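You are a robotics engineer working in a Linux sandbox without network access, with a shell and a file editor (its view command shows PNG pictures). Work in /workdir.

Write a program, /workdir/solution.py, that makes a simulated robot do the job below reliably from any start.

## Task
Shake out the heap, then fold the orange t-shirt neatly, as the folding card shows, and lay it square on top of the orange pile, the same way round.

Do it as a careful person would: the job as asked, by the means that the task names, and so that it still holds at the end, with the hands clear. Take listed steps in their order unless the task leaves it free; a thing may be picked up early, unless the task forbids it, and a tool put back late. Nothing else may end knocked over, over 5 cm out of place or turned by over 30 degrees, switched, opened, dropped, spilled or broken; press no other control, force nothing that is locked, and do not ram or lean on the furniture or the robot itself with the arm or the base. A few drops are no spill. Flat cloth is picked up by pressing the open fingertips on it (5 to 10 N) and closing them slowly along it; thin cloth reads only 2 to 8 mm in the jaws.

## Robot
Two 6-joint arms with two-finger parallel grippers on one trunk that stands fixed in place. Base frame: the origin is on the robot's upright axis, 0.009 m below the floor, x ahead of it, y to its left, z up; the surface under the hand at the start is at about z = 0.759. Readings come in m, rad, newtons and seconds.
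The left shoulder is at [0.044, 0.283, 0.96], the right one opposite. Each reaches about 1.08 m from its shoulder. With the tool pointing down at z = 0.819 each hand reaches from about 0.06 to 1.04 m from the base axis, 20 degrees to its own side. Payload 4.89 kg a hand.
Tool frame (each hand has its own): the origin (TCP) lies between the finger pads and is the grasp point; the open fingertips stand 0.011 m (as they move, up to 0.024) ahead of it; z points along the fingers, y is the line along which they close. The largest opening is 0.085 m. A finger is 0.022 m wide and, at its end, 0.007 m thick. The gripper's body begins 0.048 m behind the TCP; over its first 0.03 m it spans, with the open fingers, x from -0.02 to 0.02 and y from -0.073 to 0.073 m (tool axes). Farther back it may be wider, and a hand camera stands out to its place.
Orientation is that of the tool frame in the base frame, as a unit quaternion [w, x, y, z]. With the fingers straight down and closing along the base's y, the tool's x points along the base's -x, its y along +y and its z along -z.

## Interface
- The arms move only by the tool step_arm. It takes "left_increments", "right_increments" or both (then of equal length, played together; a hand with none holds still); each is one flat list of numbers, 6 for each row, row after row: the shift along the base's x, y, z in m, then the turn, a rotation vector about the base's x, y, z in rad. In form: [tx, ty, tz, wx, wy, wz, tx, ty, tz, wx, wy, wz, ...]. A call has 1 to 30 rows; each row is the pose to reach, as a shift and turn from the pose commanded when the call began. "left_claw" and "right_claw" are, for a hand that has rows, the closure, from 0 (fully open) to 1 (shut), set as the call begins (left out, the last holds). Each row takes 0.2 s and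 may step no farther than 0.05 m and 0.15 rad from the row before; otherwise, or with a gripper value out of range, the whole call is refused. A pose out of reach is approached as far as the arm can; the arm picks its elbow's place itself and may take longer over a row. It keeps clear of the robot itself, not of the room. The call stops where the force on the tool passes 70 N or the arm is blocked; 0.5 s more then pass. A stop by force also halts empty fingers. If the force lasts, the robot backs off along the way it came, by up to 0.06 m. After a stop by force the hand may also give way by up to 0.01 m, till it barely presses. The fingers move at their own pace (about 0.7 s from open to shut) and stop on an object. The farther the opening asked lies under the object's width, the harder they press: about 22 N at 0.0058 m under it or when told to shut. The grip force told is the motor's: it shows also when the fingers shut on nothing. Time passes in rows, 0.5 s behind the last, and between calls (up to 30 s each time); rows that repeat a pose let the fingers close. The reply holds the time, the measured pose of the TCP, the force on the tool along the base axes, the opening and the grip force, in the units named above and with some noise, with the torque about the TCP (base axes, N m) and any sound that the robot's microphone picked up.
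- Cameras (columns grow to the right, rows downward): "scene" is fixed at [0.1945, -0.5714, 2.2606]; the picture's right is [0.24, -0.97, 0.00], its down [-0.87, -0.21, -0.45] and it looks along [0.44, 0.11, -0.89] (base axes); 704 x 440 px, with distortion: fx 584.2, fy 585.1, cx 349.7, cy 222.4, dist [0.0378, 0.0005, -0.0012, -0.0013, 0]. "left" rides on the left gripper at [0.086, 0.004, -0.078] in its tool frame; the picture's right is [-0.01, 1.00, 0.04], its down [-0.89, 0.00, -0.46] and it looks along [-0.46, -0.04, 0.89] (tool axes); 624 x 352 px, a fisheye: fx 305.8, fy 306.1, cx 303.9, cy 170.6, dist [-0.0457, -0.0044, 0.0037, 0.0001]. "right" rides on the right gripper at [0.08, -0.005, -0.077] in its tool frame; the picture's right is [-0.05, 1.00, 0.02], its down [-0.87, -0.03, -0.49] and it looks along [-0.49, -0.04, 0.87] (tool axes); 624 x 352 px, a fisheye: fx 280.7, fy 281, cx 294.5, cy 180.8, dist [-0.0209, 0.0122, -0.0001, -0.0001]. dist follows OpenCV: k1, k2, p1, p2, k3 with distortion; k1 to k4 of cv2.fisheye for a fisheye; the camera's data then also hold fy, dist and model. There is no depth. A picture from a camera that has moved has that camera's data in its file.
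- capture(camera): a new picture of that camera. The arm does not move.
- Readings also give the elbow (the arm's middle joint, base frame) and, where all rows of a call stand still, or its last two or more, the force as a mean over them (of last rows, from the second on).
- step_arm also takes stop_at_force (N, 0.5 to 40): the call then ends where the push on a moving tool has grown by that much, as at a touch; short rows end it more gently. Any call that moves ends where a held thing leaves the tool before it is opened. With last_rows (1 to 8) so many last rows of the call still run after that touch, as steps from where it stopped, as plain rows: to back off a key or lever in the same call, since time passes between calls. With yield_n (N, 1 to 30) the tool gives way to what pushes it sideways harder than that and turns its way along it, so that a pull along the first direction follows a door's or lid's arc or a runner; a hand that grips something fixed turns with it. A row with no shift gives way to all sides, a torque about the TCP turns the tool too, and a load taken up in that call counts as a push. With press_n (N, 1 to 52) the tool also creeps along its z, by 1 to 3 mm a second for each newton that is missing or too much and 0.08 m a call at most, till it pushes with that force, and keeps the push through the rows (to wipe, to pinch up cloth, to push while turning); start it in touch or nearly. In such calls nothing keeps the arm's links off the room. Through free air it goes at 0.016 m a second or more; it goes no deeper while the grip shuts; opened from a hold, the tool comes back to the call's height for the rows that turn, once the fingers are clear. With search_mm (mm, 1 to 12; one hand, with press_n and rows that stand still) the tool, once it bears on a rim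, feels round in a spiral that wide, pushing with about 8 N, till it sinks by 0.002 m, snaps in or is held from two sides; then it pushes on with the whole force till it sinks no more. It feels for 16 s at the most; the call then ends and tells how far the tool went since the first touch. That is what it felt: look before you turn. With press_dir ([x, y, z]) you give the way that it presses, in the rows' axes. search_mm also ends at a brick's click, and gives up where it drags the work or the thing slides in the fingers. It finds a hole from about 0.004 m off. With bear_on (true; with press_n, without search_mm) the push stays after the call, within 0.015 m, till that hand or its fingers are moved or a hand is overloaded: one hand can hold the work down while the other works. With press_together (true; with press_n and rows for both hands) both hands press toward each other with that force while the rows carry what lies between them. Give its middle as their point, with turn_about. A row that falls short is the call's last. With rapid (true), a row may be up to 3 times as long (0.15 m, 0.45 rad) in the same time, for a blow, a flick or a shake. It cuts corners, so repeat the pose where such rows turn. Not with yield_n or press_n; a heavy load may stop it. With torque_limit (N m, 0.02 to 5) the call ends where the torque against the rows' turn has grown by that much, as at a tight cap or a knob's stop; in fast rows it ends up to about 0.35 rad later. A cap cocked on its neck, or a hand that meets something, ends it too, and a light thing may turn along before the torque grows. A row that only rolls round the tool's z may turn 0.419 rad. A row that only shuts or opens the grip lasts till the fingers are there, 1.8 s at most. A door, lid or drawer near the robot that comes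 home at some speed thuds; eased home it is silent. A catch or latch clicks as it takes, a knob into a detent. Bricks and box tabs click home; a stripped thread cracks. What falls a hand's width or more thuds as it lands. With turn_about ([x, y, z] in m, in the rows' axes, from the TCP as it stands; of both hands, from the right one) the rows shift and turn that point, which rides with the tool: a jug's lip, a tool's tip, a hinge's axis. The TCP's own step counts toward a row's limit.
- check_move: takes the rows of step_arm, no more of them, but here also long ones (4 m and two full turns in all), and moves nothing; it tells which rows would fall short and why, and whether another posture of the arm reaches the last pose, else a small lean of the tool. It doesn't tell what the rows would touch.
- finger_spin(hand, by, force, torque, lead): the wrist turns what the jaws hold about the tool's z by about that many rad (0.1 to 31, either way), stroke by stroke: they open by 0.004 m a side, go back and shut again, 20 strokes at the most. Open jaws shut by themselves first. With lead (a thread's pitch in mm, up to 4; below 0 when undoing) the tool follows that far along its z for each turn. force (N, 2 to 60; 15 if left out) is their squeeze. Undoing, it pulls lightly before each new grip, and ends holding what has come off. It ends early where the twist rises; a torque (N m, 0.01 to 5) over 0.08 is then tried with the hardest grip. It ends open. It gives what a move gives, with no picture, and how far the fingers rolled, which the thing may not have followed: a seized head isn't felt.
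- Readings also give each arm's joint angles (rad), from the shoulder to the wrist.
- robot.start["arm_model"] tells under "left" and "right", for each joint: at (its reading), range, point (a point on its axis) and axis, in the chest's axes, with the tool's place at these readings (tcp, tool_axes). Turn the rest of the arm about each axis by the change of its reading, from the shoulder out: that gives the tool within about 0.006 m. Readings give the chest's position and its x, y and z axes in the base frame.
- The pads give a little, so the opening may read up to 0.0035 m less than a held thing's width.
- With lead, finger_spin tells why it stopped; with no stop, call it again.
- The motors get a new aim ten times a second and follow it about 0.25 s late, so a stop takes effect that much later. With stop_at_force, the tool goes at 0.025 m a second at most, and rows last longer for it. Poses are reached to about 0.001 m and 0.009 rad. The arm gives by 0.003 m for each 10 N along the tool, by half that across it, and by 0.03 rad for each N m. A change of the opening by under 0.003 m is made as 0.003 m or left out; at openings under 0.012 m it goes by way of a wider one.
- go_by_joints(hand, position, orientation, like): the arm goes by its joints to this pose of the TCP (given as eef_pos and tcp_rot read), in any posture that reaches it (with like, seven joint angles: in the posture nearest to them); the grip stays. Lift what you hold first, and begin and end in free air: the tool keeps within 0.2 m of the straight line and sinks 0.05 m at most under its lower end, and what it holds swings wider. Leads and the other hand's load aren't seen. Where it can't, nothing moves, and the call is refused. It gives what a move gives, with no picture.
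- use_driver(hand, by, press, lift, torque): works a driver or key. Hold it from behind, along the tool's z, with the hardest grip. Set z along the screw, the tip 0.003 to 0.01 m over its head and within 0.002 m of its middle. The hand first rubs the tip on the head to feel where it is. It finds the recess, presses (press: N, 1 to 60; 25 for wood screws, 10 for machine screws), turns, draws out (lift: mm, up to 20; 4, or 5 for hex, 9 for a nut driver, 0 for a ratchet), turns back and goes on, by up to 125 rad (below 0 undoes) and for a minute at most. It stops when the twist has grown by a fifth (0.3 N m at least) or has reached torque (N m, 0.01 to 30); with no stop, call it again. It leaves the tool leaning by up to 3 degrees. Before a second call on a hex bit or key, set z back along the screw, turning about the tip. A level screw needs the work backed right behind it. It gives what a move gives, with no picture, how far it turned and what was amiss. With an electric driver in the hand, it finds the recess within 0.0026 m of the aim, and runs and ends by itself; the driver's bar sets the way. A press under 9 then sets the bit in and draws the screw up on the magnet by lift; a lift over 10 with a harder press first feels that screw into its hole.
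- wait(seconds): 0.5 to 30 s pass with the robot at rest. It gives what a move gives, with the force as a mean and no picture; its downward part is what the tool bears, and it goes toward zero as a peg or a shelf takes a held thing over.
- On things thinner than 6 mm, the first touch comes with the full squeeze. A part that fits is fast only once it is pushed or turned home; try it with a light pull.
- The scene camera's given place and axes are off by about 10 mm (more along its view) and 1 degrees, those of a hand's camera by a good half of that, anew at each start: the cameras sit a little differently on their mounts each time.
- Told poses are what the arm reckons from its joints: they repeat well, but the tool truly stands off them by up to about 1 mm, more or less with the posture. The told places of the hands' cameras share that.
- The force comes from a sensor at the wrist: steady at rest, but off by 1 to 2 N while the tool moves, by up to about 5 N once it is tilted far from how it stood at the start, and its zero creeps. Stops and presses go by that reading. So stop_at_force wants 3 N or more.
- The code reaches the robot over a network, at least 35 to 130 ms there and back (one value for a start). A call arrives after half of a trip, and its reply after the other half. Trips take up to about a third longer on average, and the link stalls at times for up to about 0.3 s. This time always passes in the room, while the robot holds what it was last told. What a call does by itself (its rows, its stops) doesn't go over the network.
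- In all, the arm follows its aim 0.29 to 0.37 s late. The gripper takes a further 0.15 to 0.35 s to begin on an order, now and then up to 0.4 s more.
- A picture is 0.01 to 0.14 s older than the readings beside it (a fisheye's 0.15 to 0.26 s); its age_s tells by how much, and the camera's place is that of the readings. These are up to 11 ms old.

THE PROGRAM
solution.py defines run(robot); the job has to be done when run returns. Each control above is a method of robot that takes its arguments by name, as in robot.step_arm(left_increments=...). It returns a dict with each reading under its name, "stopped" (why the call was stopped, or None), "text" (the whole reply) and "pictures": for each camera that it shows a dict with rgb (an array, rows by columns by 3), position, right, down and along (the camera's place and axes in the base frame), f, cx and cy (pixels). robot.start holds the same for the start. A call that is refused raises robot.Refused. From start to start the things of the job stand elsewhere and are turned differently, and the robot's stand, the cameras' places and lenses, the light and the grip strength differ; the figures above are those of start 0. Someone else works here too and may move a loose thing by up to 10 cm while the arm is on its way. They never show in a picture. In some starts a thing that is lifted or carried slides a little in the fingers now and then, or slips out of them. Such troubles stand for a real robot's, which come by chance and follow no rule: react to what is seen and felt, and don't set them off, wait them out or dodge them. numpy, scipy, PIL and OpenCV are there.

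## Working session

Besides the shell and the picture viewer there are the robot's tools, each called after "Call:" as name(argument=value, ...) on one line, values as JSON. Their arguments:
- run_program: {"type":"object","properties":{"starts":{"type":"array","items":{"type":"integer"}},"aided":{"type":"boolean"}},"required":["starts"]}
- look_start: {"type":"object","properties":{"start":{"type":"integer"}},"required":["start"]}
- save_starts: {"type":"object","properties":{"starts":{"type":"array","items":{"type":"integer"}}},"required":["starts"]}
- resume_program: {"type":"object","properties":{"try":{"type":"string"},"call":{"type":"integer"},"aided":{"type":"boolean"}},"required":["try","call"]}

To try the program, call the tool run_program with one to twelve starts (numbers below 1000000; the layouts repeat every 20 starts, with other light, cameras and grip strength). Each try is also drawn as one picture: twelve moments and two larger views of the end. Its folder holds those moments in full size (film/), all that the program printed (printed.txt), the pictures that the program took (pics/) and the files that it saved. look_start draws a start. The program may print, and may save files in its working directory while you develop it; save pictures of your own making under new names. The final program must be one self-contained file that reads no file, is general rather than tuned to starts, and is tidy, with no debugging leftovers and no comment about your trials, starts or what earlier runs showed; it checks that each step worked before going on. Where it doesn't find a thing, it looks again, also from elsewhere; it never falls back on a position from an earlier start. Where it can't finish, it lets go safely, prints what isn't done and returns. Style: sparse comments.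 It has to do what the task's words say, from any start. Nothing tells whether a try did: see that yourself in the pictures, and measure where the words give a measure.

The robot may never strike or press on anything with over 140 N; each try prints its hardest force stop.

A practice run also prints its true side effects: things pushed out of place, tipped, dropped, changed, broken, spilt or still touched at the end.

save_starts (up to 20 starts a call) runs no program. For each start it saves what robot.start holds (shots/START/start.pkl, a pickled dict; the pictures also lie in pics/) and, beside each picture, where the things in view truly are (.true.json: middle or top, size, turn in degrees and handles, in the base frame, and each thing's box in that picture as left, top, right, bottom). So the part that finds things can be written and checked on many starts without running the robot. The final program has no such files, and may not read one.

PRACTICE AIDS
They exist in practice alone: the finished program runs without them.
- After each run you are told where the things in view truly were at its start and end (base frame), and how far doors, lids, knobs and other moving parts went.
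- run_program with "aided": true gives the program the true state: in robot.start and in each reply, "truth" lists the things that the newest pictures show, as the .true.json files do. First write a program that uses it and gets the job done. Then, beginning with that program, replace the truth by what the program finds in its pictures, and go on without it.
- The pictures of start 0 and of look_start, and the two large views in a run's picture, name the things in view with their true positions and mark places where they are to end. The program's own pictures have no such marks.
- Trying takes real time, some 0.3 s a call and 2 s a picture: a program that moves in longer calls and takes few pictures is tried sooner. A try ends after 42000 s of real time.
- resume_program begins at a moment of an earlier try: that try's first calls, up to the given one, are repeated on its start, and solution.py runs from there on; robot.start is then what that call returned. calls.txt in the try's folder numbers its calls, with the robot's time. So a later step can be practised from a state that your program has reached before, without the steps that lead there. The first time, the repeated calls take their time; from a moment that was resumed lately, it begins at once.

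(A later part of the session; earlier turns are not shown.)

```bash
cd /workdir/dev && cat see.py pile.py shape.py dbg.py
```

```text
class Plan:
    """A level grid on which pictures are drawn from above: +x is up, +y is to the left."""

    def __init__(self, lo, hi, res):
        self.hi, self.res = np.asarray(hi, float), res
        n = np.round((self.hi - lo) / res).astype(int)
        self.shape = tuple(n)
        self.xy = self.hi - res * np.stack(np.meshgrid(np.arange(n[0]), np.arange(n[1]), indexing="ij"), -1)

    def pixel(self, xy):
        return ((self.hi - np.asarray(xy)) / self.res)[..., ::-1]

    def place(self, uv):
        return self.hi - self.res * np.asarray(uv, float)[..., ::-1]

    def sample(self, img, xy):
        uv = self.pixel(xy)
        return ndimage.map_coordinates(np.asarray(img, np.float32), [uv[..., 1], uv[..., 0]], order=1, mode="nearest")

    def fill(self, polygon):
        m = np.zeros(self.shape, np.uint8)
        cv2.fillPoly(m, [np.round(self.pixel(polygon) * 16).astype(np.int32)], 1, shift=4)
        return m > 0

    def draw(self, pic, z):
        """The picture as it falls on height z, and how far each cell lies inside its usable part."""
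        uv = project(pic, np.dstack([self.xy, np.broadcast_to(z, self.shape)])).astype(np.float32)
        rgb = cv2.remap(np.asarray(pic["rgb"], np.float32), uv[..., 0], uv[..., 1], cv2.INTER_LINEAR)
        return rgb, cv2.remap(usable(pic), uv[..., 0], uv[..., 1], cv2.INTER_LINEAR)

    def outline(self, mask):
        found = cv2.findContours(mask.astype(np.uint8), cv2.RETR_EXTERNAL, cv2.CHAIN_APPROX_NONE)[0]
        return self.place(max(found, key=cv2.contourArea)[:, 0])


def disc(r):
    r = max(1, int(round(r)))
    return cv2.getStructuringElement(cv2.MORPH_ELLIPSE, (2 * r + 1, 2 * r + 1))


def morph(mask, op, r):
    return cv2.morphologyEx(mask.astype(np.uint8), op, disc(r)) > 0


def usable(pic):
    """Pixel distance from the picture's rim and from the hand's own fingers."""
    if "usable" not in pic:
        h, w = pic["rgb"].shape[:2]
        ok = np.zeros((h, w), np.uint8)
        ok[2:-2, 2:-2] = 1
        if pic.get("model") == "fisheye":
            v, u = np.mgrid[:h, :w]
            ok[np.hypot(u - pic["cx"], v - pic["cy"]) > 1.03 * pic["f"]] = 0
        if "tool" in pic:
            p, R, width = pic["tool"]
            for s in (-1, 1):
                for a, b, x, near, far in ((width / 2 - 0.006, width / 2 + 0.018, 0.017, -0.03, tip_ahead(width) + 0.006),
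                                           (min(width / 2, 0.02), 0.075, 0.025, -0.06, tip_ahead(width) - 0.04)):
                    box = np.array([[i, s * j, k] for i in (-x, x) for j in (a, b) for k in (near, far)])
                    uv = project(pic, p + box @ R.T)
                    uv = uv[uv[:, 0] > -1e3]
                    if len(uv) > 2:
                        cv2.fillConvexPoly(ok, cv2.convexHull(uv.astype(np.int32)), 0)
        pic["usable"] = cv2.distanceTransform(ok, cv2.DIST_L2, 3)
    return pic["usable"]


def balanced(rgb, where):
    """Colours relative to the bare table top."""
    px = rgb[where]
    px = px[px.min(1) >= np.percentile(px.min(1), 55)]
    return rgb / np.maximum(np.median(px, 0), 1)


def warmth(c):
    return (c[..., 0] - c[..., 2]) / (c[..., 0] + c[..., 2] + 0.04)


def redness(c):
    return (c[..., 0] - c[..., 1]) / (c[..., 0] + c[..., 1] + 0.04)


def turn2(a):
    return np.array([[np.cos(a), -np.sin(a)], [np.sin(a), np.cos(a)]])


class Table:
    """The top's own frame: depth from its front edge, and y from its left edge (negative on the top)."""

    def __init__(self, pics, z):
        plan = Plan((0.1, -0.9), (1.25, 0.8), 0.004)
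        views = {}
        for pic in pics:
            rgb, w = plan.draw(pic, z)
            ahead = (w > 3) & (np.linalg.norm(plan.xy - (0.6, -0.25), axis=-1) < 0.25)
            c = cv2.GaussianBlur(balanced(rgb, ahead), (0, 0), 0.8)
            light = np.clip(np.log(c[..., 2] + 0.02) - 2 * np.abs(warmth(c)), -0.6, 0.1)
            views.setdefault(pic["camera"], []).append(np.where(w > 3, light, np.nan))

        def profile(pts, score):
            per_camera = []
            for lights in views.values():
                s = np.concatenate([score(plan.sample(light, pts)) for light in lights], 1)
                seen = np.isfinite(s)
                per_camera.append(np.where(seen, s, 0).sum(1) / (seen.sum(1) + 20))
            return np.min([ndimage.maximum_filter1d(s, 5) for s in per_camera], 0) + 0.3 * np.mean(per_camera, 0)

        step = lambda v: np.clip(np.roll(v, -2, 0) - np.roll(v, 2, 0), -0.4, 0.4)
        groove = lambda v: np.clip(np.roll(v, -7, 0) + np.roll(v, 7, 0) - 2 * v, -0.1, 0.1)
        mesh = lambda a, b: np.stack(np.meshgrid(a, b, indexing="ij"), -1)
        xs, ys = np.arange(0.14, 0.48, 0.004), np.arange(0.7, -0.3, -0.004)
        best = None
        for a in np.radians(np.arange(-16, 16.1, 1.0)):
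            side = profile(mesh(ys, np.arange(0.4, 0.85, 0.008))[..., ::-1] @ turn2(a).T, step)[3:-3]
            left = ys[3 + side.argmax()]
            front = profile(mesh(xs, left - np.arange(0.03, 0.7, 0.008)) @ turn2(a).T, step)[3:-3]
            if best is None or side.max() + front.max() > best[0]:
                best = side.max() + front.max(), min(side.max(), front.max()), a, xs[3 + front.argmax()], left
        _, self.contrast, self.angle, front, left = best
        self.axes, self.z = turn2(self.angle), z
        self.corner = self.axes @ [front, left]
        ds = np.arange(0.62, 0.92, 0.004)
        back = profile(self.base(mesh(ds, -np.arange(0.03, 0.6, 0.008))), groove)[8:-8]
        self.depth = ds[8 + back.argmax()]

    def base(self, q):
        return self.corner + np.asarray(q, float) @ self.axes.T

    def own(self, xy):
        return (np.asarray(xy, float)[..., :2] - self.corner) @ self.axes

    def inside(self, xy):
        q = self.own(xy)
        return np.minimum(np.minimum(q[..., 0], self.depth - q[..., 0]), -q[..., 1])


def mosaic(plan, pics, z, table):
    total, weight = np.zeros((*plan.shape, 3), np.float32), np.zeros(plan.shape, np.float32)
    top = table.inside(plan.xy) > 0.01
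    for pic in pics:
        rgb, w = plan.draw(pic, z)
        if (top & (w > 2)).sum() < 200:
            continue
        slant = np.linalg.norm(plan.xy - pic["position"][:2], axis=-1) / (pic["position"][2] - z)
        w = np.clip((w - 1.5) / 12, 0, 1) * (np.exp(-14 * slant) + 1e-12)
        total += (balanced(rgb, top & (w > 0)) * w[..., None]).astype(np.float32)
        weight += w
    return total / np.maximum(weight, 1e-30)[..., None], weight > 0


def orange_blobs(plan, colour, where):
    """Patches of orange cloth, largest first, each with its print (the pale marks within it)."""
    c = cv2.GaussianBlur(colour, (0, 0), 0.8)
    w, r = warmth(c), redness(c)
    hue = where & (w > 0.15) & (r < 0.8 * w) & (r > 0.1 * w)
    if hue.sum() < 50:
        return []
    strong = hue & (w + r > 0.72 * np.percentile((w + r)[hue], 70))
    strong = morph(ndimage.binary_fill_holes(morph(strong, cv2.MORPH_OPEN, 0.005 / plan.res)), cv2.MORPH_OPEN, 0.02 / plan.res)
    labels, n = ndimage.label(strong)
    blobs = []
    for k in range(1, n + 1):
        m = labels == k
        if m.sum() * plan.res**2 > 0.008:
            core = morph(m, cv2.MORPH_ERODE, 0.02 / plan.res)
            pale = core & (w < 0.6 * np.median(w[m]))
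            blobs.append(dict(mask=m, area=m.sum() * plan.res**2, middle=plan.xy[m].mean(0), tone=np.median((w + r)[m]),
                              print=pale.sum() * plan.res**2))
    return sorted(blobs, key=lambda b: -b["area"])


def print_image(plan, pic, z):
    """How pale each cell is next to the orange cloth round it: 0 on cloth, about 1 on the print."""
    rgb, w = plan.draw(pic, z)
    pale = rgb[..., 2] / (rgb[..., 0] + 5)
    low, high = np.percentile(pale, (35, 97))
    return np.clip((pale - low) / (high - low + 1e-6), 0, 1.2).astype(np.float32), w.min() > 1


def on_level(pic, uv, z):
    d = rays(pic, uv)
    return pic["position"] + d * ((z - pic["position"][2]) / d[:, 2:])


def calibrate(pics, middle):
    """Mount correction that makes all views agree on the pile's print, and the print's place."""
    plan = Plan(middle[:2] - 0.062, middle[:2] + 0.062, 0.001)
    window = np.clip((0.062 - np.linalg.norm(plan.xy - middle[:2], axis=-1)) / 0.01, 0, 1).astype(np.float32)
    views = [(pic, img) for pic in pics for img, whole in [print_image(plan, pic, middle[2])] if whole]
    if len(views) < 4:
        return None
    views.sort(key=lambda v: v[0]["position"][2])
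    marks = plan.pixel(middle[:2] + 0.025 * np.array([[1, 0], [0, 1], [-1, 0], [0, -1]]))
    seen = []
    for pic, img in views:
        match = cv2.matchTemplate(np.pad(img * window, 25), views[0][1] * window, cv2.TM_CCOEFF)
        warp = np.c_[np.eye(2), np.array(cv2.minMaxLoc(match)[3]) - 25].astype(np.float32)
        try:
            score, warp = cv2.findTransformECC(views[0][1], img, warp, cv2.MOTION_EUCLIDEAN, (3, 60, 1e-5), (window > 0.5).astype(np.uint8), 5)
        except cv2.error:
            continue
        if score > 0.7:
            xy = plan.place(marks @ warp[:, :2].T + warp[:, 2])
            seen.append((pic, project(pic, np.c_[xy, np.full(4, middle[2])])))
    if len(seen) < 4:
        return None

    def misfit(v):
        xy = np.array([on_level(corrected(pic, v[:6]), uv, v[6])[:, :2] for pic, uv in seen])
        return np.r_[(xy - xy.mean(0)).ravel() / 0.0006, v[:3] / 0.004, v[3:6] / 0.008, (v[6] - middle[2]) / 0.003]

    fit = optimize.least_squares(misfit, np.r_[np.zeros(6), middle[2]], loss="soft_l1", x_scale=0.01)
    return fit.x[:6], fit.x[6], 0.0006 * np.sqrt(np.mean(fit.fun[:-7] ** 2))


# Half the outline of a flat t-shirt: (up from the hem, out from the middle).
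CUT = {"hem": (0, 0.16), "armpit": (0.26, 0.16), "cuff": (0.243, 0.192), "sleeve": (0.325, 0.24),
       "shoulder": (0.39, 0.14), "collar": (0.42, 0.052)}
OUTLINE = np.array([(u, -v) for u, v in CUT.values()] + [(0.407, 0)] + list(CUT.values())[::-1])


def resample(polygon, step):
    closed = np.vstack([polygon, polygon[:1]])
    if np.sum(closed[:-1, 0] * closed[1:, 1] - closed[:-1, 1] * closed[1:, 0]) < 0:
        closed = closed[::-1]
    s = np.r_[0, np.cumsum(np.linalg.norm(np.diff(closed, axis=0), axis=1))]
    t = np.linspace(0, s[-1], max(8, int(s[-1] / step)), endpoint=False)
    return np.c_[np.interp(t, s, closed[:, 0]), np.interp(t, s, closed[:, 1])]


def normals(points, reach=1):
    d = np.roll(points, -reach, 0) - np.roll(points, reach, 0)
    return np.c_[d[:, 1], -d[:, 0]] / (np.linalg.norm(d, axis=1, keepdims=True) + 1e-12)


def left_of(v):
    return np.array([-v[1], v[0]])


def rigid(a, b, w):
    """The turn and shift that bring the points a nearest to b."""
    ma, mb = w @ a / w.sum(), w @ b / w.sum()
    c = ((a - ma) * w[:, None]).T @ (b - mb)
    R = turn2(np.arctan2(c[0, 1] - c[1, 0], c[0, 0] + c[1, 1]))
    return R, mb - R @ ma


class Cloth:
    """The shirt as it is seen from above."""

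    def __init__(self, plan, mask, pale, cut_off):
        self.plan, self.mask, self.pale, self.cut_off = plan, mask, pale, plan.xy[cut_off]
        self.print = pale.sum() * plan.res**2
        self.area, self.middle = mask.sum() * plan.res**2, plan.xy[mask].mean(0)
        self.edge = resample(ndimage.gaussian_filter1d(plan.outline(mask), 1.5, axis=0, mode="wrap"), 0.005)
        self.normal = normals(self.edge)
        self.depth = cv2.distanceTransform(mask.astype(np.uint8), cv2.DIST_L2, 5) * plan.res

    def corners(self):
        """Outward corners of the outline as (index, how far the outline turns there), sharpest first."""
        e = self.edge
        a, b = e - np.roll(e, 8, 0), np.roll(e, -8, 0) - e
        turn = np.arctan2(a[:, 0] * b[:, 1] - a[:, 1] * b[:, 0], (a * b).sum(1))
        peaks = np.flatnonzero((turn == ndimage.maximum_filter1d(turn, 13, mode="wrap")) & (turn > 0.5))
        return sorted(((i, turn[i]) for i in peaks), key=lambda c: -c[1])

    def run(self, i, j):
        n = len(self.edge)
        return self.edge[(i + np.arange((j - i) % n + 1)) % n]

    def hem(self, width):
        """The corners of a straight edge as long as the hem with square, straight sides, if there is one."""
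        found = [(4, None)]
        corners = [i for i, turn in self.corners() if turn > 0.8]
        for i in corners:
            for j in corners:
                a, b = self.edge[i], self.edge[j]
                length = np.linalg.norm(b - a)
                if not 0.87 * width < length < 1.08 * width:
                    continue
                along = unit(b - a)
                inward = left_of(along)
                misfit = ((length / width - 0.98) / 0.06) ** 2 + (np.abs((self.run(i, j) - a) @ inward).max() / 0.02) ** 2
                skews = []
                for side in (self.run(i - 30, i - 5)[::-1], self.run(j + 5, j + 30)):
                    d = unit(side[-1] - side[0])
                    skews.append(np.arctan2(d @ along, d @ inward))
                    misfit += 0.5 * (np.abs((side - side[0]) @ left_of(d)).max() / 0.012) ** 2
                misfit += (np.mean(skews) / 0.25) ** 2 + ((skews[0] - skews[1]) / 0.3) ** 2
                found.append((misfit, (a, b)))
        return min(found, key=lambda f: f[0])[1]

    def spot(self, target, closing, reach):
        """The place nearest to the target at which both pads, reach to either side, rest on cloth."""
        xy = self.plan.xy[self.depth > 0.006]
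        pads = [a * reach * closing + b * 0.011 * left_of(closing) for a in (-1, 1) for b in (-1, 0, 1)]
        off = sum(self.plan.sample(self.mask, xy + pad) < 0.5 for pad in pads)
        return xy[np.argmin(np.linalg.norm(xy - target, axis=1) + 0.006 * off)]

    def edge_spot(self, target, inward):
        """Where a gathering pinch ends that begins with its outer pad just off the edge."""
        return self.spot(target, inward, PINCH / 2 - 0.005) + inward * PINCH / 2

    def ends(self):
        e = self.edge
        return e[list(np.unravel_index(np.linalg.norm(e[:, None] - e, axis=-1).argmax(), (len(e), len(e))))]

    def tips(self):
        """The corners of the largest quadrangle in the outline."""
        hull = cv2.convexHull(self.edge.astype(np.float32))[:, 0].astype(float)
        d = hull[:, None] - hull
        area = d[:, :, None, 0] * d[:, None, :, 1] - d[:, :, None, 1] * d[:, None, :, 0]
        i, j = np.unravel_index((area.max(2) - area.min(2)).argmax(), area.shape[:2])
        return hull[[i, area[i, j].argmax(), j, area[i, j].argmin()]]


class Fit:
    """The t-shirt's outline, laid on the seen one and bent to follow it."""

    def __init__(self, cloth):
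        self.model = model = resample(OUTLINE, 0.008)
        self.seen = np.c_[cloth.edge, 0.02 * cloth.normal]
        self.tree = cKDTree(self.seen)
        tries = []
        for a in np.arange(0, 2 * np.pi, np.pi / 8):
            R = turn2(a)
            shift = cloth.middle - R @ model.mean(0)
            for reach in (0.05, 0.04, 0.03, 0.03, 0.02, 0.02, 0.015, 0.015, 0.015):
                goal, w, miss = self.match(model @ R.T + shift, reach)
                R, shift = rigid(model, goal, w)
            tries.append((miss, R, shift))
        self.miss, self.axes, self.shift = min(tries, key=lambda t: t[0])
        straight = self.line = model @ self.axes.T + self.shift
        K = self.kernel(model)
        for reach in (0.04, 0.04, 0.03, 0.03, 0.02, 0.02, 0.015, 0.015, 0.01, 0.01, 0.01, 0.01):
            goal, w, self.rest = self.match(self.line, reach)
            self.pull = np.linalg.solve(K + np.diag((0.5 * reach) ** 2 / (w + 1e-6)), goal - straight)
            self.line = straight + K @ self.pull

    def kernel(self, q):
        d2 = ((q[:, None] - self.model) ** 2).sum(-1)
        return 0.015**2 * np.exp(-d2 / (2 * 0.2**2)) + 0.007**2 * np.exp(-d2 / (2 * 0.07**2))

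    def match(self, line, reach):
        own = np.c_[line, 0.02 * normals(line)]
        d, j = self.tree.query(own)
        e, i = cKDTree(own).query(self.seen)
        w, back = 1 / (1 + (d / reach) ** 2) ** 2, 0.6 / (1 + (e / reach) ** 2) ** 2
        total = self.seen[j, :2] * w[:, None]
        np.add.at(total, i, self.seen[:, :2] * back[:, None])
        np.add.at(w, i, back)
        return total / w[:, None], w, (np.minimum(d, 0.04).mean() + np.minimum(e, 0.04).mean()) / 2

    def at(self, u, v):
        q = np.array([[u, v]], float)
        return (q @ self.axes.T + self.shift + self.kernel(q) @ self.pull)[0]

    def point(self, name, side):
        return self.at(CUT[name][0], side * CUT[name][1])

    def span(self, name):
        return np.linalg.norm(self.point(name, 1) - self.point(name, -1))

    def whole(self):
        return self.miss < 0.017 and self.rest < 0.007 and np.linalg.norm(self.at(0.42, 0) - self.at(0, 0)) > 0.39

    def follow(self, cloth, part):
        """Move along with the given part of the outline."""
        tree = cKDTree(np.c_[cloth.edge, 0.02 * cloth.normal])
        for reach in np.geomspace(0.12, 0.005, 40):
            d, j = tree.query(np.c_[self.line, 0.02 * normals(self.line)][part])
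            R, shift = rigid(self.line[part], cloth.edge[j], 1 / (1 + (d / reach) ** 2) ** 2)
            self.line, self.pull = self.line @ R.T + shift, self.pull @ R.T
            self.axes, self.shift = R @ self.axes, R @ self.shift + shift
        return np.median(d)


class Rect:
    """The place of a folded garment: u runs from the middle of its foot toward the collar, v to the left."""

    def __init__(self, middle, angle, length, width):
        self.middle, self.angle, self.axes = middle, angle, turn2(angle)
        self.length, self.width, self.size = length, width, np.array([length, width])
        self.corners = middle + np.array([[-1, -1], [1, -1], [1, 1], [-1, 1]]) * self.size / 2 @ self.axes.T
        self.edge = resample(self.corners, 0.01)

    def at(self, u, v):
        return self.middle + self.axes @ [u - self.length / 2, v]

    def placed(self, middle, angle):
        return Rect(middle, angle, self.length, self.width)

    def on_arc(self, goal, t):
        """The place at the share t of an evenly curved way to the goal."""
        turn = wrap(goal.angle - self.angle)
        chord = t * np.sinc(t * turn / (2 * np.pi)) / np.sinc(turn / (2 * np.pi))
        return self.placed(self.middle + chord * turn2((t - 1) * turn / 2) @ (goal.middle - self.middle), self.angle + t * turn)

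    def near(self, other, distance):
        return np.linalg.norm(self.middle - other.middle) + 0.1 * abs(wrap(self.angle - other.angle)) < distance

    def beyond(self, points):
        return (np.abs((points - self.middle) @ self.axes) - self.size / 2).max(-1)


class Box(Rect):
    """The rectangle that fits a cloth, with its collar end roughly in the given direction."""

    def __init__(self, cloth, angle, face=None):
        n = normals(cloth.edge, 3)
        angle += np.angle(np.exp(4j * (heading(n.T) - angle)).mean()) / 4
        q, n = cloth.edge @ turn2(angle), n @ turn2(angle)
        lo, hi = (np.array([np.median(q[s * n[:, k] >= min(0.9, (s * n[:, k]).max()), k]) for k in (0, 1)]) for s in (-1, 1))
        super().__init__(turn2(angle) @ (lo + hi) / 2, angle, *(hi - lo))
        self.cloth, self.face, self.excess = cloth, face, self.beyond(cloth.edge).max()
        self.fill = cloth.area / (self.length * self.width)


def warmth_maps(plan, pics, z, table):
    """The warmth that each picture shows on the table's top; infinite where it shows nothing."""
    top = table.inside(plan.xy) > 0.003
    maps = np.full((len(pics), *plan.shape), np.inf)
    for w, pic in zip(maps, pics):
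        rgb, inside = plan.draw(pic, z)
        bare = top & (inside > 3) & (warmth(rgb) < 0.2)
        if bare.sum() > 200:
            w[inside > 3] = warmth(cv2.GaussianBlur(balanced(rgb, bare), (0, 0), 0.0013 / plan.res))[inside > 3]
    return np.where(top, maps, 0)


def find_cloth(plan, pics, z, table, where=True):
    """The largest patch that is orange cloth in every picture that shows it."""
    maps = np.where(where, warmth_maps(plan, pics, z, table), 0)
    seen = np.isfinite(maps.min(0))
    level = max(0.27, 0.7 * np.percentile(np.where(seen, maps.min(0), 0), 99))
    w = np.min([np.maximum(m, level * ndimage.binary_fill_holes(np.isfinite(m) & (m >= level))) for m in maps], 0)
    w[~seen] = 0
    strong = morph(w >= level, cv2.MORPH_OPEN, 0.004 / plan.res)
    if strong.sum() * plan.res**2 < 0.006:
        return None
    labels = ndimage.label(morph(w > 0.15, cv2.MORPH_OPEN, 0.004 / plan.res) & morph(strong, cv2.MORPH_DILATE, 0.03 / plan.res))[0]
    rough = labels == np.argmax(np.bincount(labels[strong]))
    tone = np.median(w[rough])
    orange = morph(rough, cv2.MORPH_DILATE, 0.004 / plan.res) & (w > 0.42 * tone)
    closed = ndimage.binary_fill_holes(morph(orange, cv2.MORPH_CLOSE, 0.012 / plan.res))
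    mask = ndimage.binary_fill_holes(orange | morph(closed, cv2.MORPH_ERODE, 0.004 / plan.res))
    if mask.sum() * plan.res**2 < 0.008:
        return None
    pale = morph(mask, cv2.MORPH_ERODE, 0.012 / plan.res) & (maps.min(0) < 0.55 * tone)
    return Cloth(plan, mask, pale, mask & morph(~seen, cv2.MORPH_DILATE, 2))


import time, pickle, traceback
np.set_printoptions(precision=3, suppress=True, linewidth=200)
T0 = time.time()
D = dict(n=0, truth=None, pile=None)
def note(*a):
    with open('notes.txt', 'a') as f:
        print(*a, file=f)
def truth(A, name='orange t-shirt'):
    for t in (A.now.get('truth') or []):
        if t['name'] == name:
            return t
def say(A, s):
    t = truth(A)
    extra = [l[:150] for l in A.now['text'].split('\n') if not l.startswith(('time_s', 'left_', 'right_', 'chest', 'head', 'left joints', 'right joints'))]
    note('==', s, 'real', round(time.time() - T0), 'sim', A.now['time_s'], *[x for h in HANDS for x in (h[0].upper(), A.pose(h)[0] + TIP * A.pose(h)[1][:, 2], A.width(h), A.force(h))], extra or '')
    if t and 'own_corners' in t:
        note('     own', np.array(t['own_corners']).tolist(), 'neck', t['neck'], 'open', t['lies_open'], 'top', t['top_z'])
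def tag(name):
    D['n'] += 1
    return f"v{D['n']:02d}_{name}"
def slim(pics):
    return [{k: v for k, v in p.items() if k != 'usable'} for p in pics]
def keep(J, name, pics, z, cloth):
    t = tag(name)
    say(J.hands, f'view {t} area {cloth and round(cloth.area, 4)} print {cloth and round(cloth.print * 1e6)}')
    pickle.dump(dict(pics=slim(pics), z=z, truth=truth(J.hands), all=J.hands.now.get('truth'), at=dict(J.hands.at), **(dict(c=(cloth.edge.min(0) + cloth.edge.max(0)) / 2, lines=[cloth.edge]) if cloth else {})), open(t + '.pkl', 'wb'))
def snap(J, name, cams=HANDS):
    t = tag(name)
    for c in cams:
        cv2.imwrite(f'{t}_{c}.jpg', np.asarray(J.hands.robot.capture(camera=c)['pictures'][c]['rgb'], np.uint8)[..., ::-1])
def overtime(J):
    if time.time() - T0 > 4200:
        raise RuntimeError('overtime')
def verdict(J, angle=None):
    ts = J.hands.now.get('truth') or []
    t, P = truth(J.hands), [p for p in ts if p['name'].startswith('folded') and 'corners' in p]
    if t and P:
        p = max(P, key=lambda p: p['top_z']); c = np.array(p['centre'])[:2]
        own = lambda q: np.round(1000 * (np.array(q)[..., :2] - c) @ turn2(J.pile.angle if angle is None else angle)).astype(int).tolist()
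        q = sorted(own(t['corners']), key=lambda q: (q[0] > 0, q[1]))
        if angle is None: note('VERDICT', *q, 'neck', own(t['neck']), 'top', round(1000 * (t['top_z'] - p['top_z'])), 'seen', own(J.pile.middle))
        else: note('PUSHED home', own(J.home.middle), round(wrap(angle - J.home.angle), 2), 'neck', own(t['neck']))
def final(J):
    H = J.hands; pics = []; middle = (J.home or J.pile).middle; z = J.table.z + J.top + 0.02
    for d in np.array(((-0.06, 0), (0, -0.07), (0.06, 0), (0, 0.07))):
        pics.append(J.look_from(moved(H.facing("right", np.r_[middle, z], 0.3, 0, [-0.25, 0] - 3 * d), d)))
    keep(J, 'placed', pics, z, None)
    J.travel({"right": H.facing("right", np.r_[middle, z - 0.02], 0.3, -1.5, (0, -0.7))})
    snap(J, 'side', ('right',))
def hovered(J, pics, plan, w, was, bare):
    t = tag('hover'); note('HOVER', t, round(bare.sum() * plan.res**2 * 1e4, 1))
    img = np.dstack([np.where(np.isfinite(w), np.clip(w * 400, 0, 255), 60)] * 3).astype(np.uint8); img[was & ~morph(was, cv2.MORPH_ERODE, 1)] = (0, 255, 0); img[bare] = (0, 0, 255)
    cv2.imwrite(t + '.jpg', np.hstack([cv2.resize(img, (352, 352))] + [np.asarray(p['rgb'], np.uint8)[..., ::-1] for p in pics]))
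```

```bash
cd /workdir/dev && cat fake.py notes.py show.py res.py y1.py t10.py t11.py t8.py t9.py mk.sh mklib.sh; ls ../runs
```

```text
"""Kinematic stand-in for the robot, to catch crashes and over-long rows before a real try."""
import sys, os, pickle, runpy, numpy as np, cv2
from scipy.spatial.transform import Rotation as Rot
sys.path.insert(0,'/workdir/dev')
from util import *
import cam
class Fake:
    class Refused(Exception): pass
    def __init__(s, k):
        s.start=pickle.load(open(f'/workdir/shots/{k}/start.pkl','rb')); s.now={a:b for a,b in s.start.items() if a!='pictures'}
        s.P=withtool(pics(f'005_start{k}')[3:],k); s.t=0
        s.mount={}
        for h in ('left','right'):
            p,R=s.pose(h); q=s.start['pictures'][h]; s.mount[h]=R.T@(q['position']-p),R.T@cam.cam_axes(q).T
        import lib
        s.plan=lib.Plan((0,-1.3),(1.3,0.9),0.002); s.T=T=lib.Table(s.P,0.75); s.n=0
        s.tex=(np.clip(lib.mosaic(s.plan,s.P,0.755,T)[0]*200,0,255)).astype(np.uint8)
    def pose(s,h):
        w,x,y,z=s.now[h+'_tcp_rot']; return np.array(s.now[h+'_eef_pos']),Rot.from_quat([x,y,z,w]).as_matrix()
    def step_arm(s,**a):
        if any(s.now[h+'_grip_width']<0.005 and a.get(h+'_claw',1)<0.9 for h in ('left','right')): s.stage()
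        s.now=dict(s.now,stopped=None,text=''); g=3 if a.get('rapid') else 1
        for h in ('left','right'):
            if h+'_increments' not in a:
                assert h+'_claw' not in a; continue
            r=np.array(a[h+'_increments']).reshape(-1,6); assert 1<=len(r)<=30
            rr=np.vstack([np.zeros(6),r]); assert np.linalg.norm(np.diff(rr[:,:3],axis=0),axis=1).max()<=0.05*g
            Q=Rot.from_rotvec(rr[:,3:]); assert (Q[1:]*Q[:-1].inv()).magnitude().max()<=0.15*g
            p,R=s.pose(h); p=p+r[-1,:3]; x,y,z,w=(Q[-1]*Rot.from_matrix(R)).as_quat()
            if 'stop_at_force' in a and p[2]>1: p=p-0.85*r[-1,:3]
            if 'stop_at_force' in a: p[2]=max(p[2],0.779); s.now['stopped']='force'
            s.now[h+'_eef_pos']=list(p); s.now[h+'_tcp_rot']=[w,x,y,z]
            if h+'_claw' in a: s.now[h+'_grip_width']=max(0.004,0.085*(1-a[h+'_claw']))
            n=len(r)
        s.t+=0.2*n+0.6; s.now['time_s']=round(s.t,1)
        return s.now
    def stage(s):
        import lib
        s.n+=1; T=s.T
        q=T.own(s.plan.xy); free=(q[...,0]>0.01)&(q[...,0]<T.depth-0.01)&(q[...,1]<-0.005)&(q[...,1]>-0.58)
        s.tex[free]=200
        O=lib.OUTLINE.copy()
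        if s.n==2: O[:,1]=np.clip(O[:,1],-0.205,0.205)
        if s.n==1: O=O*[-1,1]+[0.32,0]; O[:,0]=np.maximum(O[:,0],0)
        if s.n>=4: O[:,1]=np.maximum(O[:,1],-0.088)
        if s.n>=5: O[:,1]=np.minimum(O[:,1],0.088)
        if s.n>=6: O[:,0]=np.maximum(O[:,0],0.2)
        if s.n<7: s.tex[s.plan.fill(T.base(O+[0.1,-0.27]))]=(180,100,30)
    def wait(s,seconds): return s.now
    def check_move(s,**a): return dict(text='')
    def capture(s,camera):
        q=dict(s.start['pictures'][camera])
        if camera!='scene':
            p,R=s.pose(camera); mp,mR=s.mount[camera]; q['position']=p+R@mp; q['right'],q['down'],q['along']=(R@mR).T
            v,u=np.mgrid[:352,:624]; d=cam.rays(q,np.dstack([u,v])).reshape(352,624,3)
            xy=q['position'][:2]+d[...,:2]*((0.755-q['position'][2])/np.minimum(d[...,2:],-1e-3))
            uv=s.plan.pixel(xy).astype(np.float32); q['rgb']=cv2.remap(s.tex,np.ascontiguousarray(uv[...,0]),np.ascontiguousarray(uv[...,1]),cv2.INTER_LINEAR)
        return dict(pictures={camera:q})
if __name__=='__main__':
    os.makedirs('/tmp/fake',exist_ok=True); os.system('rm -f /tmp/fake/*'); F=Fake(int(sys.argv[1])); os.chdir('/tmp/fake')
    G={}; exec(compile(open('/workdir/solution.py').read(),'/workdir/solution.py','exec'),G); G['calibrate']=lambda *a:(np.zeros(6),0.79,0); G['run'](F); print('sim',F.t)
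import sys,re
for f in sys.argv[1:]:
    out=[];real=0
    for l in open(f'/workdir/runs/{f}/notes.txt'):
        m=re.match(r'== (.*) real (\d+) sim ([\d.]+) L \[(.*?)\] ([\d.e-]+) \[(.*?)\] R \[(.*?)\] ([\d.e-]+) \[(.*?)\] ?(.*)',l)
        if not m:
            w=l.split()
            if not w or w[0] in('BOX','BED','TOP','PLAN','follow') or (w[0] in('HOVER','HALF') and (w[-1]=='None' or float(w[-1])<4)) or (w[0]=='strain' and float(w[-1])<1): continue
            if re.match(r'[A-Z]{3}|strain',l): out.append('['+re.sub(r'(\.\d{3})\d+',r'\1',l.strip().replace('np.float64','')).replace(' 0.',' .').replace(', ',',')[:330]+']')
            continue
        n=m[1]; real=m[2]
        F=lambda s:round(sum(float(x)**2 for x in s.split())**.5)
        W=lambda s:'-' if float(s)>0.017 else '%.1f'%(float(s)*1000)
        ex=re.sub(r"'stops so far: \d+'",'',m[10]) if m[10] and 'changed by as much' not in m[10] else ''
        ex='' if len(ex)<6 else ex
        if n.startswith('view'):
            if '_view' in n: out.append(n[5:].replace('_view area ',':').replace(' print ','p').replace('p0',''))
        elif n.startswith('press') and max(F(m[6]),F(m[9]))>10: out.append(f'F{F(m[6])}/{F(m[9])}')
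        elif n.startswith(('shut','spread')) or ex:
            out.append(f"{n.replace('shut','')}({W(m[5])}/{W(m[8])}){ex[:200]}")
    print(f,'real',real,' '.join(out)); print()
"""show.py runs... : one row per run: last views before the packet, packet, stack, placed colour and height"""
import sys,shutil
from st3d import *
rows=[]; N=220
for run in sys.argv[1:]:
    d=f'/workdir/runs/{run}'
    if not os.path.exists(d+'/survey.pkl'): shutil.copy(sorted(glob.glob(f'/workdir/runs/*_{run.split("_")[1]}/survey.pkl'))[0],d)
    ims=[]; T=survey(run)[1]; views=sorted(glob.glob(d+'/v*view.pkl'))
    for f in views[-3:]:
        V=pickle.load(open(f,'rb'))
        if 'c' in V:
            plan=Plan(V['c']-0.27,V['c']+0.27,0.54/N); ims.append(paint(plan,mosaic(plan,V['pics'],V['z'],T)[0],text=run[9:]+' '+os.path.basename(f)[:3]))
    B=[(f,pickle.load(open(f,'rb'))) for f in sorted(glob.glob(d+'/v*box.pkl')) if not views or f>views[-1]]
    for f,V in [b for b in B if b[1]['z']<T.z+0.025][-1:]+[b for b in B if b[1]['z']>T.z+0.05][:1]:
        if 'c' in V:
            plan=Plan(V['c']-0.16,V['c']+0.16,0.32/N); ims.append(paint(plan,mosaic(plan,V['pics'][1:2],V['z'],T)[0],text=os.path.basename(f)[:3]))
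    for f in sorted(glob.glob(d+'/v*placed*.pkl')): ims+=render(f,N)
    ims+=[cv2.resize(cv2.imread(f)[:300,150:480,::-1],(242,N),interpolation=cv2.INTER_AREA) for f in sorted(glob.glob(d+'/v*.jpg')) if 'hover' not in f]
    rows+=[np.hstack(ims[i:i+8]) for i in range(0,len(ims),8)]
grid(rows,1)
"""res.py RUN LAYOUT exp.py : solution.py that picks up a try with its survey embedded."""
import sys
from util import *
from lib import *
run,k,exp=sys.argv[1:4]
S,T=survey(run); st=pickle.load(open(f'/workdir/shots/{k}/start.pkl','rb'))
fix,top,_=calibrate(S['calib'],S['pile'])
c=S['pile'][:2]; plan=Plan(c-0.17,c+0.17,0.001)
C=find_cloth(plan,[corrected(S['calib'][i],fix) for i in (1,2,6)],top-0.005,T,True)
B=Box(C,heading(C.middle-plan.xy[C.pale].mean(0)))
mount={p['camera']:(p['tool'][1].T@(p['told'][0]-p['tool'][0]),p['tool'][1].T@p['told'][1].T) for p in S['pics']}
def plain(o):
    if isinstance(o,np.ndarray): return 'np.array(%r)'%o.round(6).tolist()
    if isinstance(o,dict): return '{'+','.join(f'{k!r}:{plain(v)}' for k,v in o.items())+'}'
    if isinstance(o,(tuple,list)): return '['+','.join(map(plain,o))+']'
    return repr(float(o))
state=plain(dict(table=vars(T),fix=fix,top=top-T.z,pile=[B.middle,B.angle,B.length,B.width],mount=mount,arm={h:vars(Arm(st['arm_model'][h],np.array(st['chest position']))) for h in HANDS}))
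src=''.join(open(f).read() for f in ('lib.py','dbg.py','work.py','job.py'))+f'''
SAVED = {state}
def make(cls, d):
    o = cls.__new__(cls); vars(o).update(d); return o
def run(robot):
    H = make(Hands, dict(robot=robot, now=robot.start, arm={{h: make(Arm, SAVED['arm'][h]) for h in HANDS}}, at={{h: np.zeros(6) for h in HANDS}}, aim={{}}, mount=SAVED['mount'], fix=dict(left=np.zeros(6), right=SAVED['fix'])))
    for h in HANDS: H.resync(h)
    T = make(Table, SAVED['table'])
    Hands.__new__ = lambda *a: H; Hands.__init__ = lambda *a: None
    J = Job(robot); vars(J).update(table=T, pile=Rect(*SAVED['pile']), top=SAVED['top'], reach=Reach(H, T), around=T.base((0.36, -0.3)), shaken=True)
    J.park = {{"left": state((0.42, max(T.base((0.2, 0))[1] + 0.16, 0.25)), 1.0, -0.8), "right": state((0.45, min(-0.4, T.base((0.2, -0.7))[1])), 1.1, 0.5)}}
    try:
        experiment(J, H, T, robot)
    except Exception:
        note(traceback.format_exc()); print(traceback.format_exc()[-400:])
'''+open(exp).read()
open('../solution.py','w').write(src); compile(src,'s','exec'); os.system('date')

def experiment(J,H,T,robot):
    J.packet=Rect(np.array([0.615,-0.085]),0,0.21,0.175)
    again(J.stack)
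    J.push_home(J.check_stack())
    final(J)
import re,glob,numpy as np,sys
for f in sorted(g for p in sys.argv[1:] for g in glob.glob(f'/workdir/runs/{p}*/notes.txt')):
    L=open(f).read().split('\n')
    for i,l in enumerate(L):
        m=re.match(r'== spread (0.3\d+) .* L \[(.*?)\] .* R \[(.*?)\]',l)
        if m and 'own' in L[i+1]:
            a,b=(np.array(m[k].split(),float) for k in (2,3)); v=(a-b)/np.linalg.norm(a-b); u=np.cross(v,[0,0,1])
            o=np.array(eval(re.search(r'own (\[\[.*\]\])',L[i+1])[1])[2:]+[eval(re.search(r'neck (\[.*?\])',L[i+1])[1])])
            q=((o-(a+b)/2)@np.c_[u,v,[0,0,1]]*1000).round().astype(int)
            j=next((j for j in range(i,len(L)) if L[j].startswith('== released')),None)
            if j:
                o=np.array(eval(re.search(r'own (\[\[.*\]\])',L[j+1])[1])[2:]); n=np.array(eval(re.search(r'neck (\[.*?\])',L[j+1])[1]))
                print(f.split('/')[-2],q.tolist(),'laid v',((o-n)@v*1000).round())
import re,glob,numpy as np,sys
for f in sorted(g for p in sys.argv[1:] for g in glob.glob(f'/workdir/runs/{p}*/notes.txt')):
    L=open(f).read().split('\n'); e=[i for i,l in enumerate(L) if l.startswith('OVER')]
    for e in e:
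        out=[]; s=max(i for i in range(e) if L[i].startswith('== press '))
        for i in range(s,e):
            m=re.match(r'== (press|shut|hang|laid) .* L \[(.*?)\] .* R \[(.*?)\]',L[i])
            if m and 'own' in L[i+1]:
                a,b=(np.array(m[k].split(),float) for k in (2,3)); v=(a-b)*[1,1,0]; v/=np.linalg.norm(v); u=np.cross(v,[0,0,1])
                o=np.array(eval(re.search(r'neck (\[.*?\])',L[i+1])[1]))
                out.append((m[1],((o-(a+b)/2)@np.c_[u,v,[0,0,1]]*1000).round().astype(int).tolist()))
        print(f.split('/')[-2],out)
import sys
from util import *
from lib import *
run=sys.argv[1]; S,T=survey(run); ims=[]
for n in sys.argv[2:]:
    f=glob.glob(f'/workdir/runs/{run}/v{n}_*.pkl')[0]; V=pickle.load(open(f,'rb')); c=V['c']; plan=Plan(c-0.17,c+0.17,0.001)
    C=find_cloth(plan,V['pics'],T.z+0.015,T)
    B=Box(C,0); print(B.middle,B.angle,B.size,B.excess,B.fill)
    P=[np.array(t['corners'])[:,:2] for t in V['all'] if 'corners' in t and 't-shirt' in t['name']]
    for p in V['pics']: ims.append(paint(plan,mosaic(plan,[p],T.z+0.015,T)[0],[C.edge]+P))
    ims.append((np.clip(warmth_maps(plan,V['pics'],T.z+0.015,T).min(0),0,.6)*400).astype(np.uint8))
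grid(ims,4)
import sys
from util import *
from lib import *
np.set_printoptions(precision=3,suppress=True,linewidth=200)
ims=[]
for a in sys.argv[1:]:
    run,n=a.split(':'); S,T=survey(run)
    f=glob.glob(f'/workdir/runs/{run}/v{n}_*.pkl')[0]; V=pickle.load(open(f,'rb')); c=np.array(V['truth']['centre'][:2]); plan=Plan(c-0.35,c+0.35,0.002)
    C=find_cloth(plan,V['pics'],V['z'],T,np.linalg.norm(plan.xy-S['pile'][:2],axis=-1)>0.17); F=Fit(C)
    own=np.array(V['truth']['own_corners']); q=lambda p:(np.array(p)[...,:2]-F.shift)@F.axes
    print(a,round(C.area,4),np.array([F.miss,F.rest]),q(own).ravel(),'top',round(V['truth']['top_z']-T.z,3),'span',np.array([np.linalg.norm(F.point(k,1)-F.point(k,-1)) for k in CUT]))
    plan=Plan(c-0.29,c+0.29,0.0013)
    ims.append(paint(plan,mosaic(plan,V['pics'],V['z'],T)[0]**0.8,[F.model@F.axes.T+F.shift],own,text=a))
grid(ims,4)
#!/bin/bash
cd /workdir/dev; cat "$@" > ../solution.py; python3 -m py_compile ../solution.py; date
cd /workdir/dev; cat cam.py mot.py see.py pile.py shape.py reach.py > lib.py
002_start1
003_start1
004_start3
004_start4
004_start9
005_start0
005_start1
005_start12
005_start14
005_start15
005_start16
005_start18
005_start2
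005_start4
005_start6
005_start7
005_start8
006_start0
006_start1
006_start12
006_start14
006_start15
006_start7
007_start0
008_start1
009_start20
009_start21
009_start23
009_start27
009_start32
009_start34
010_start21
011_start21
012_start21
013_start21
014_start21
015_start21
016_start21
017_start21
018_start22
018_start25
018_start36
018_start38
018_start47
018_start54
019_start22
019_start28
019_start35
019_start36
019_start37
019_start54
```

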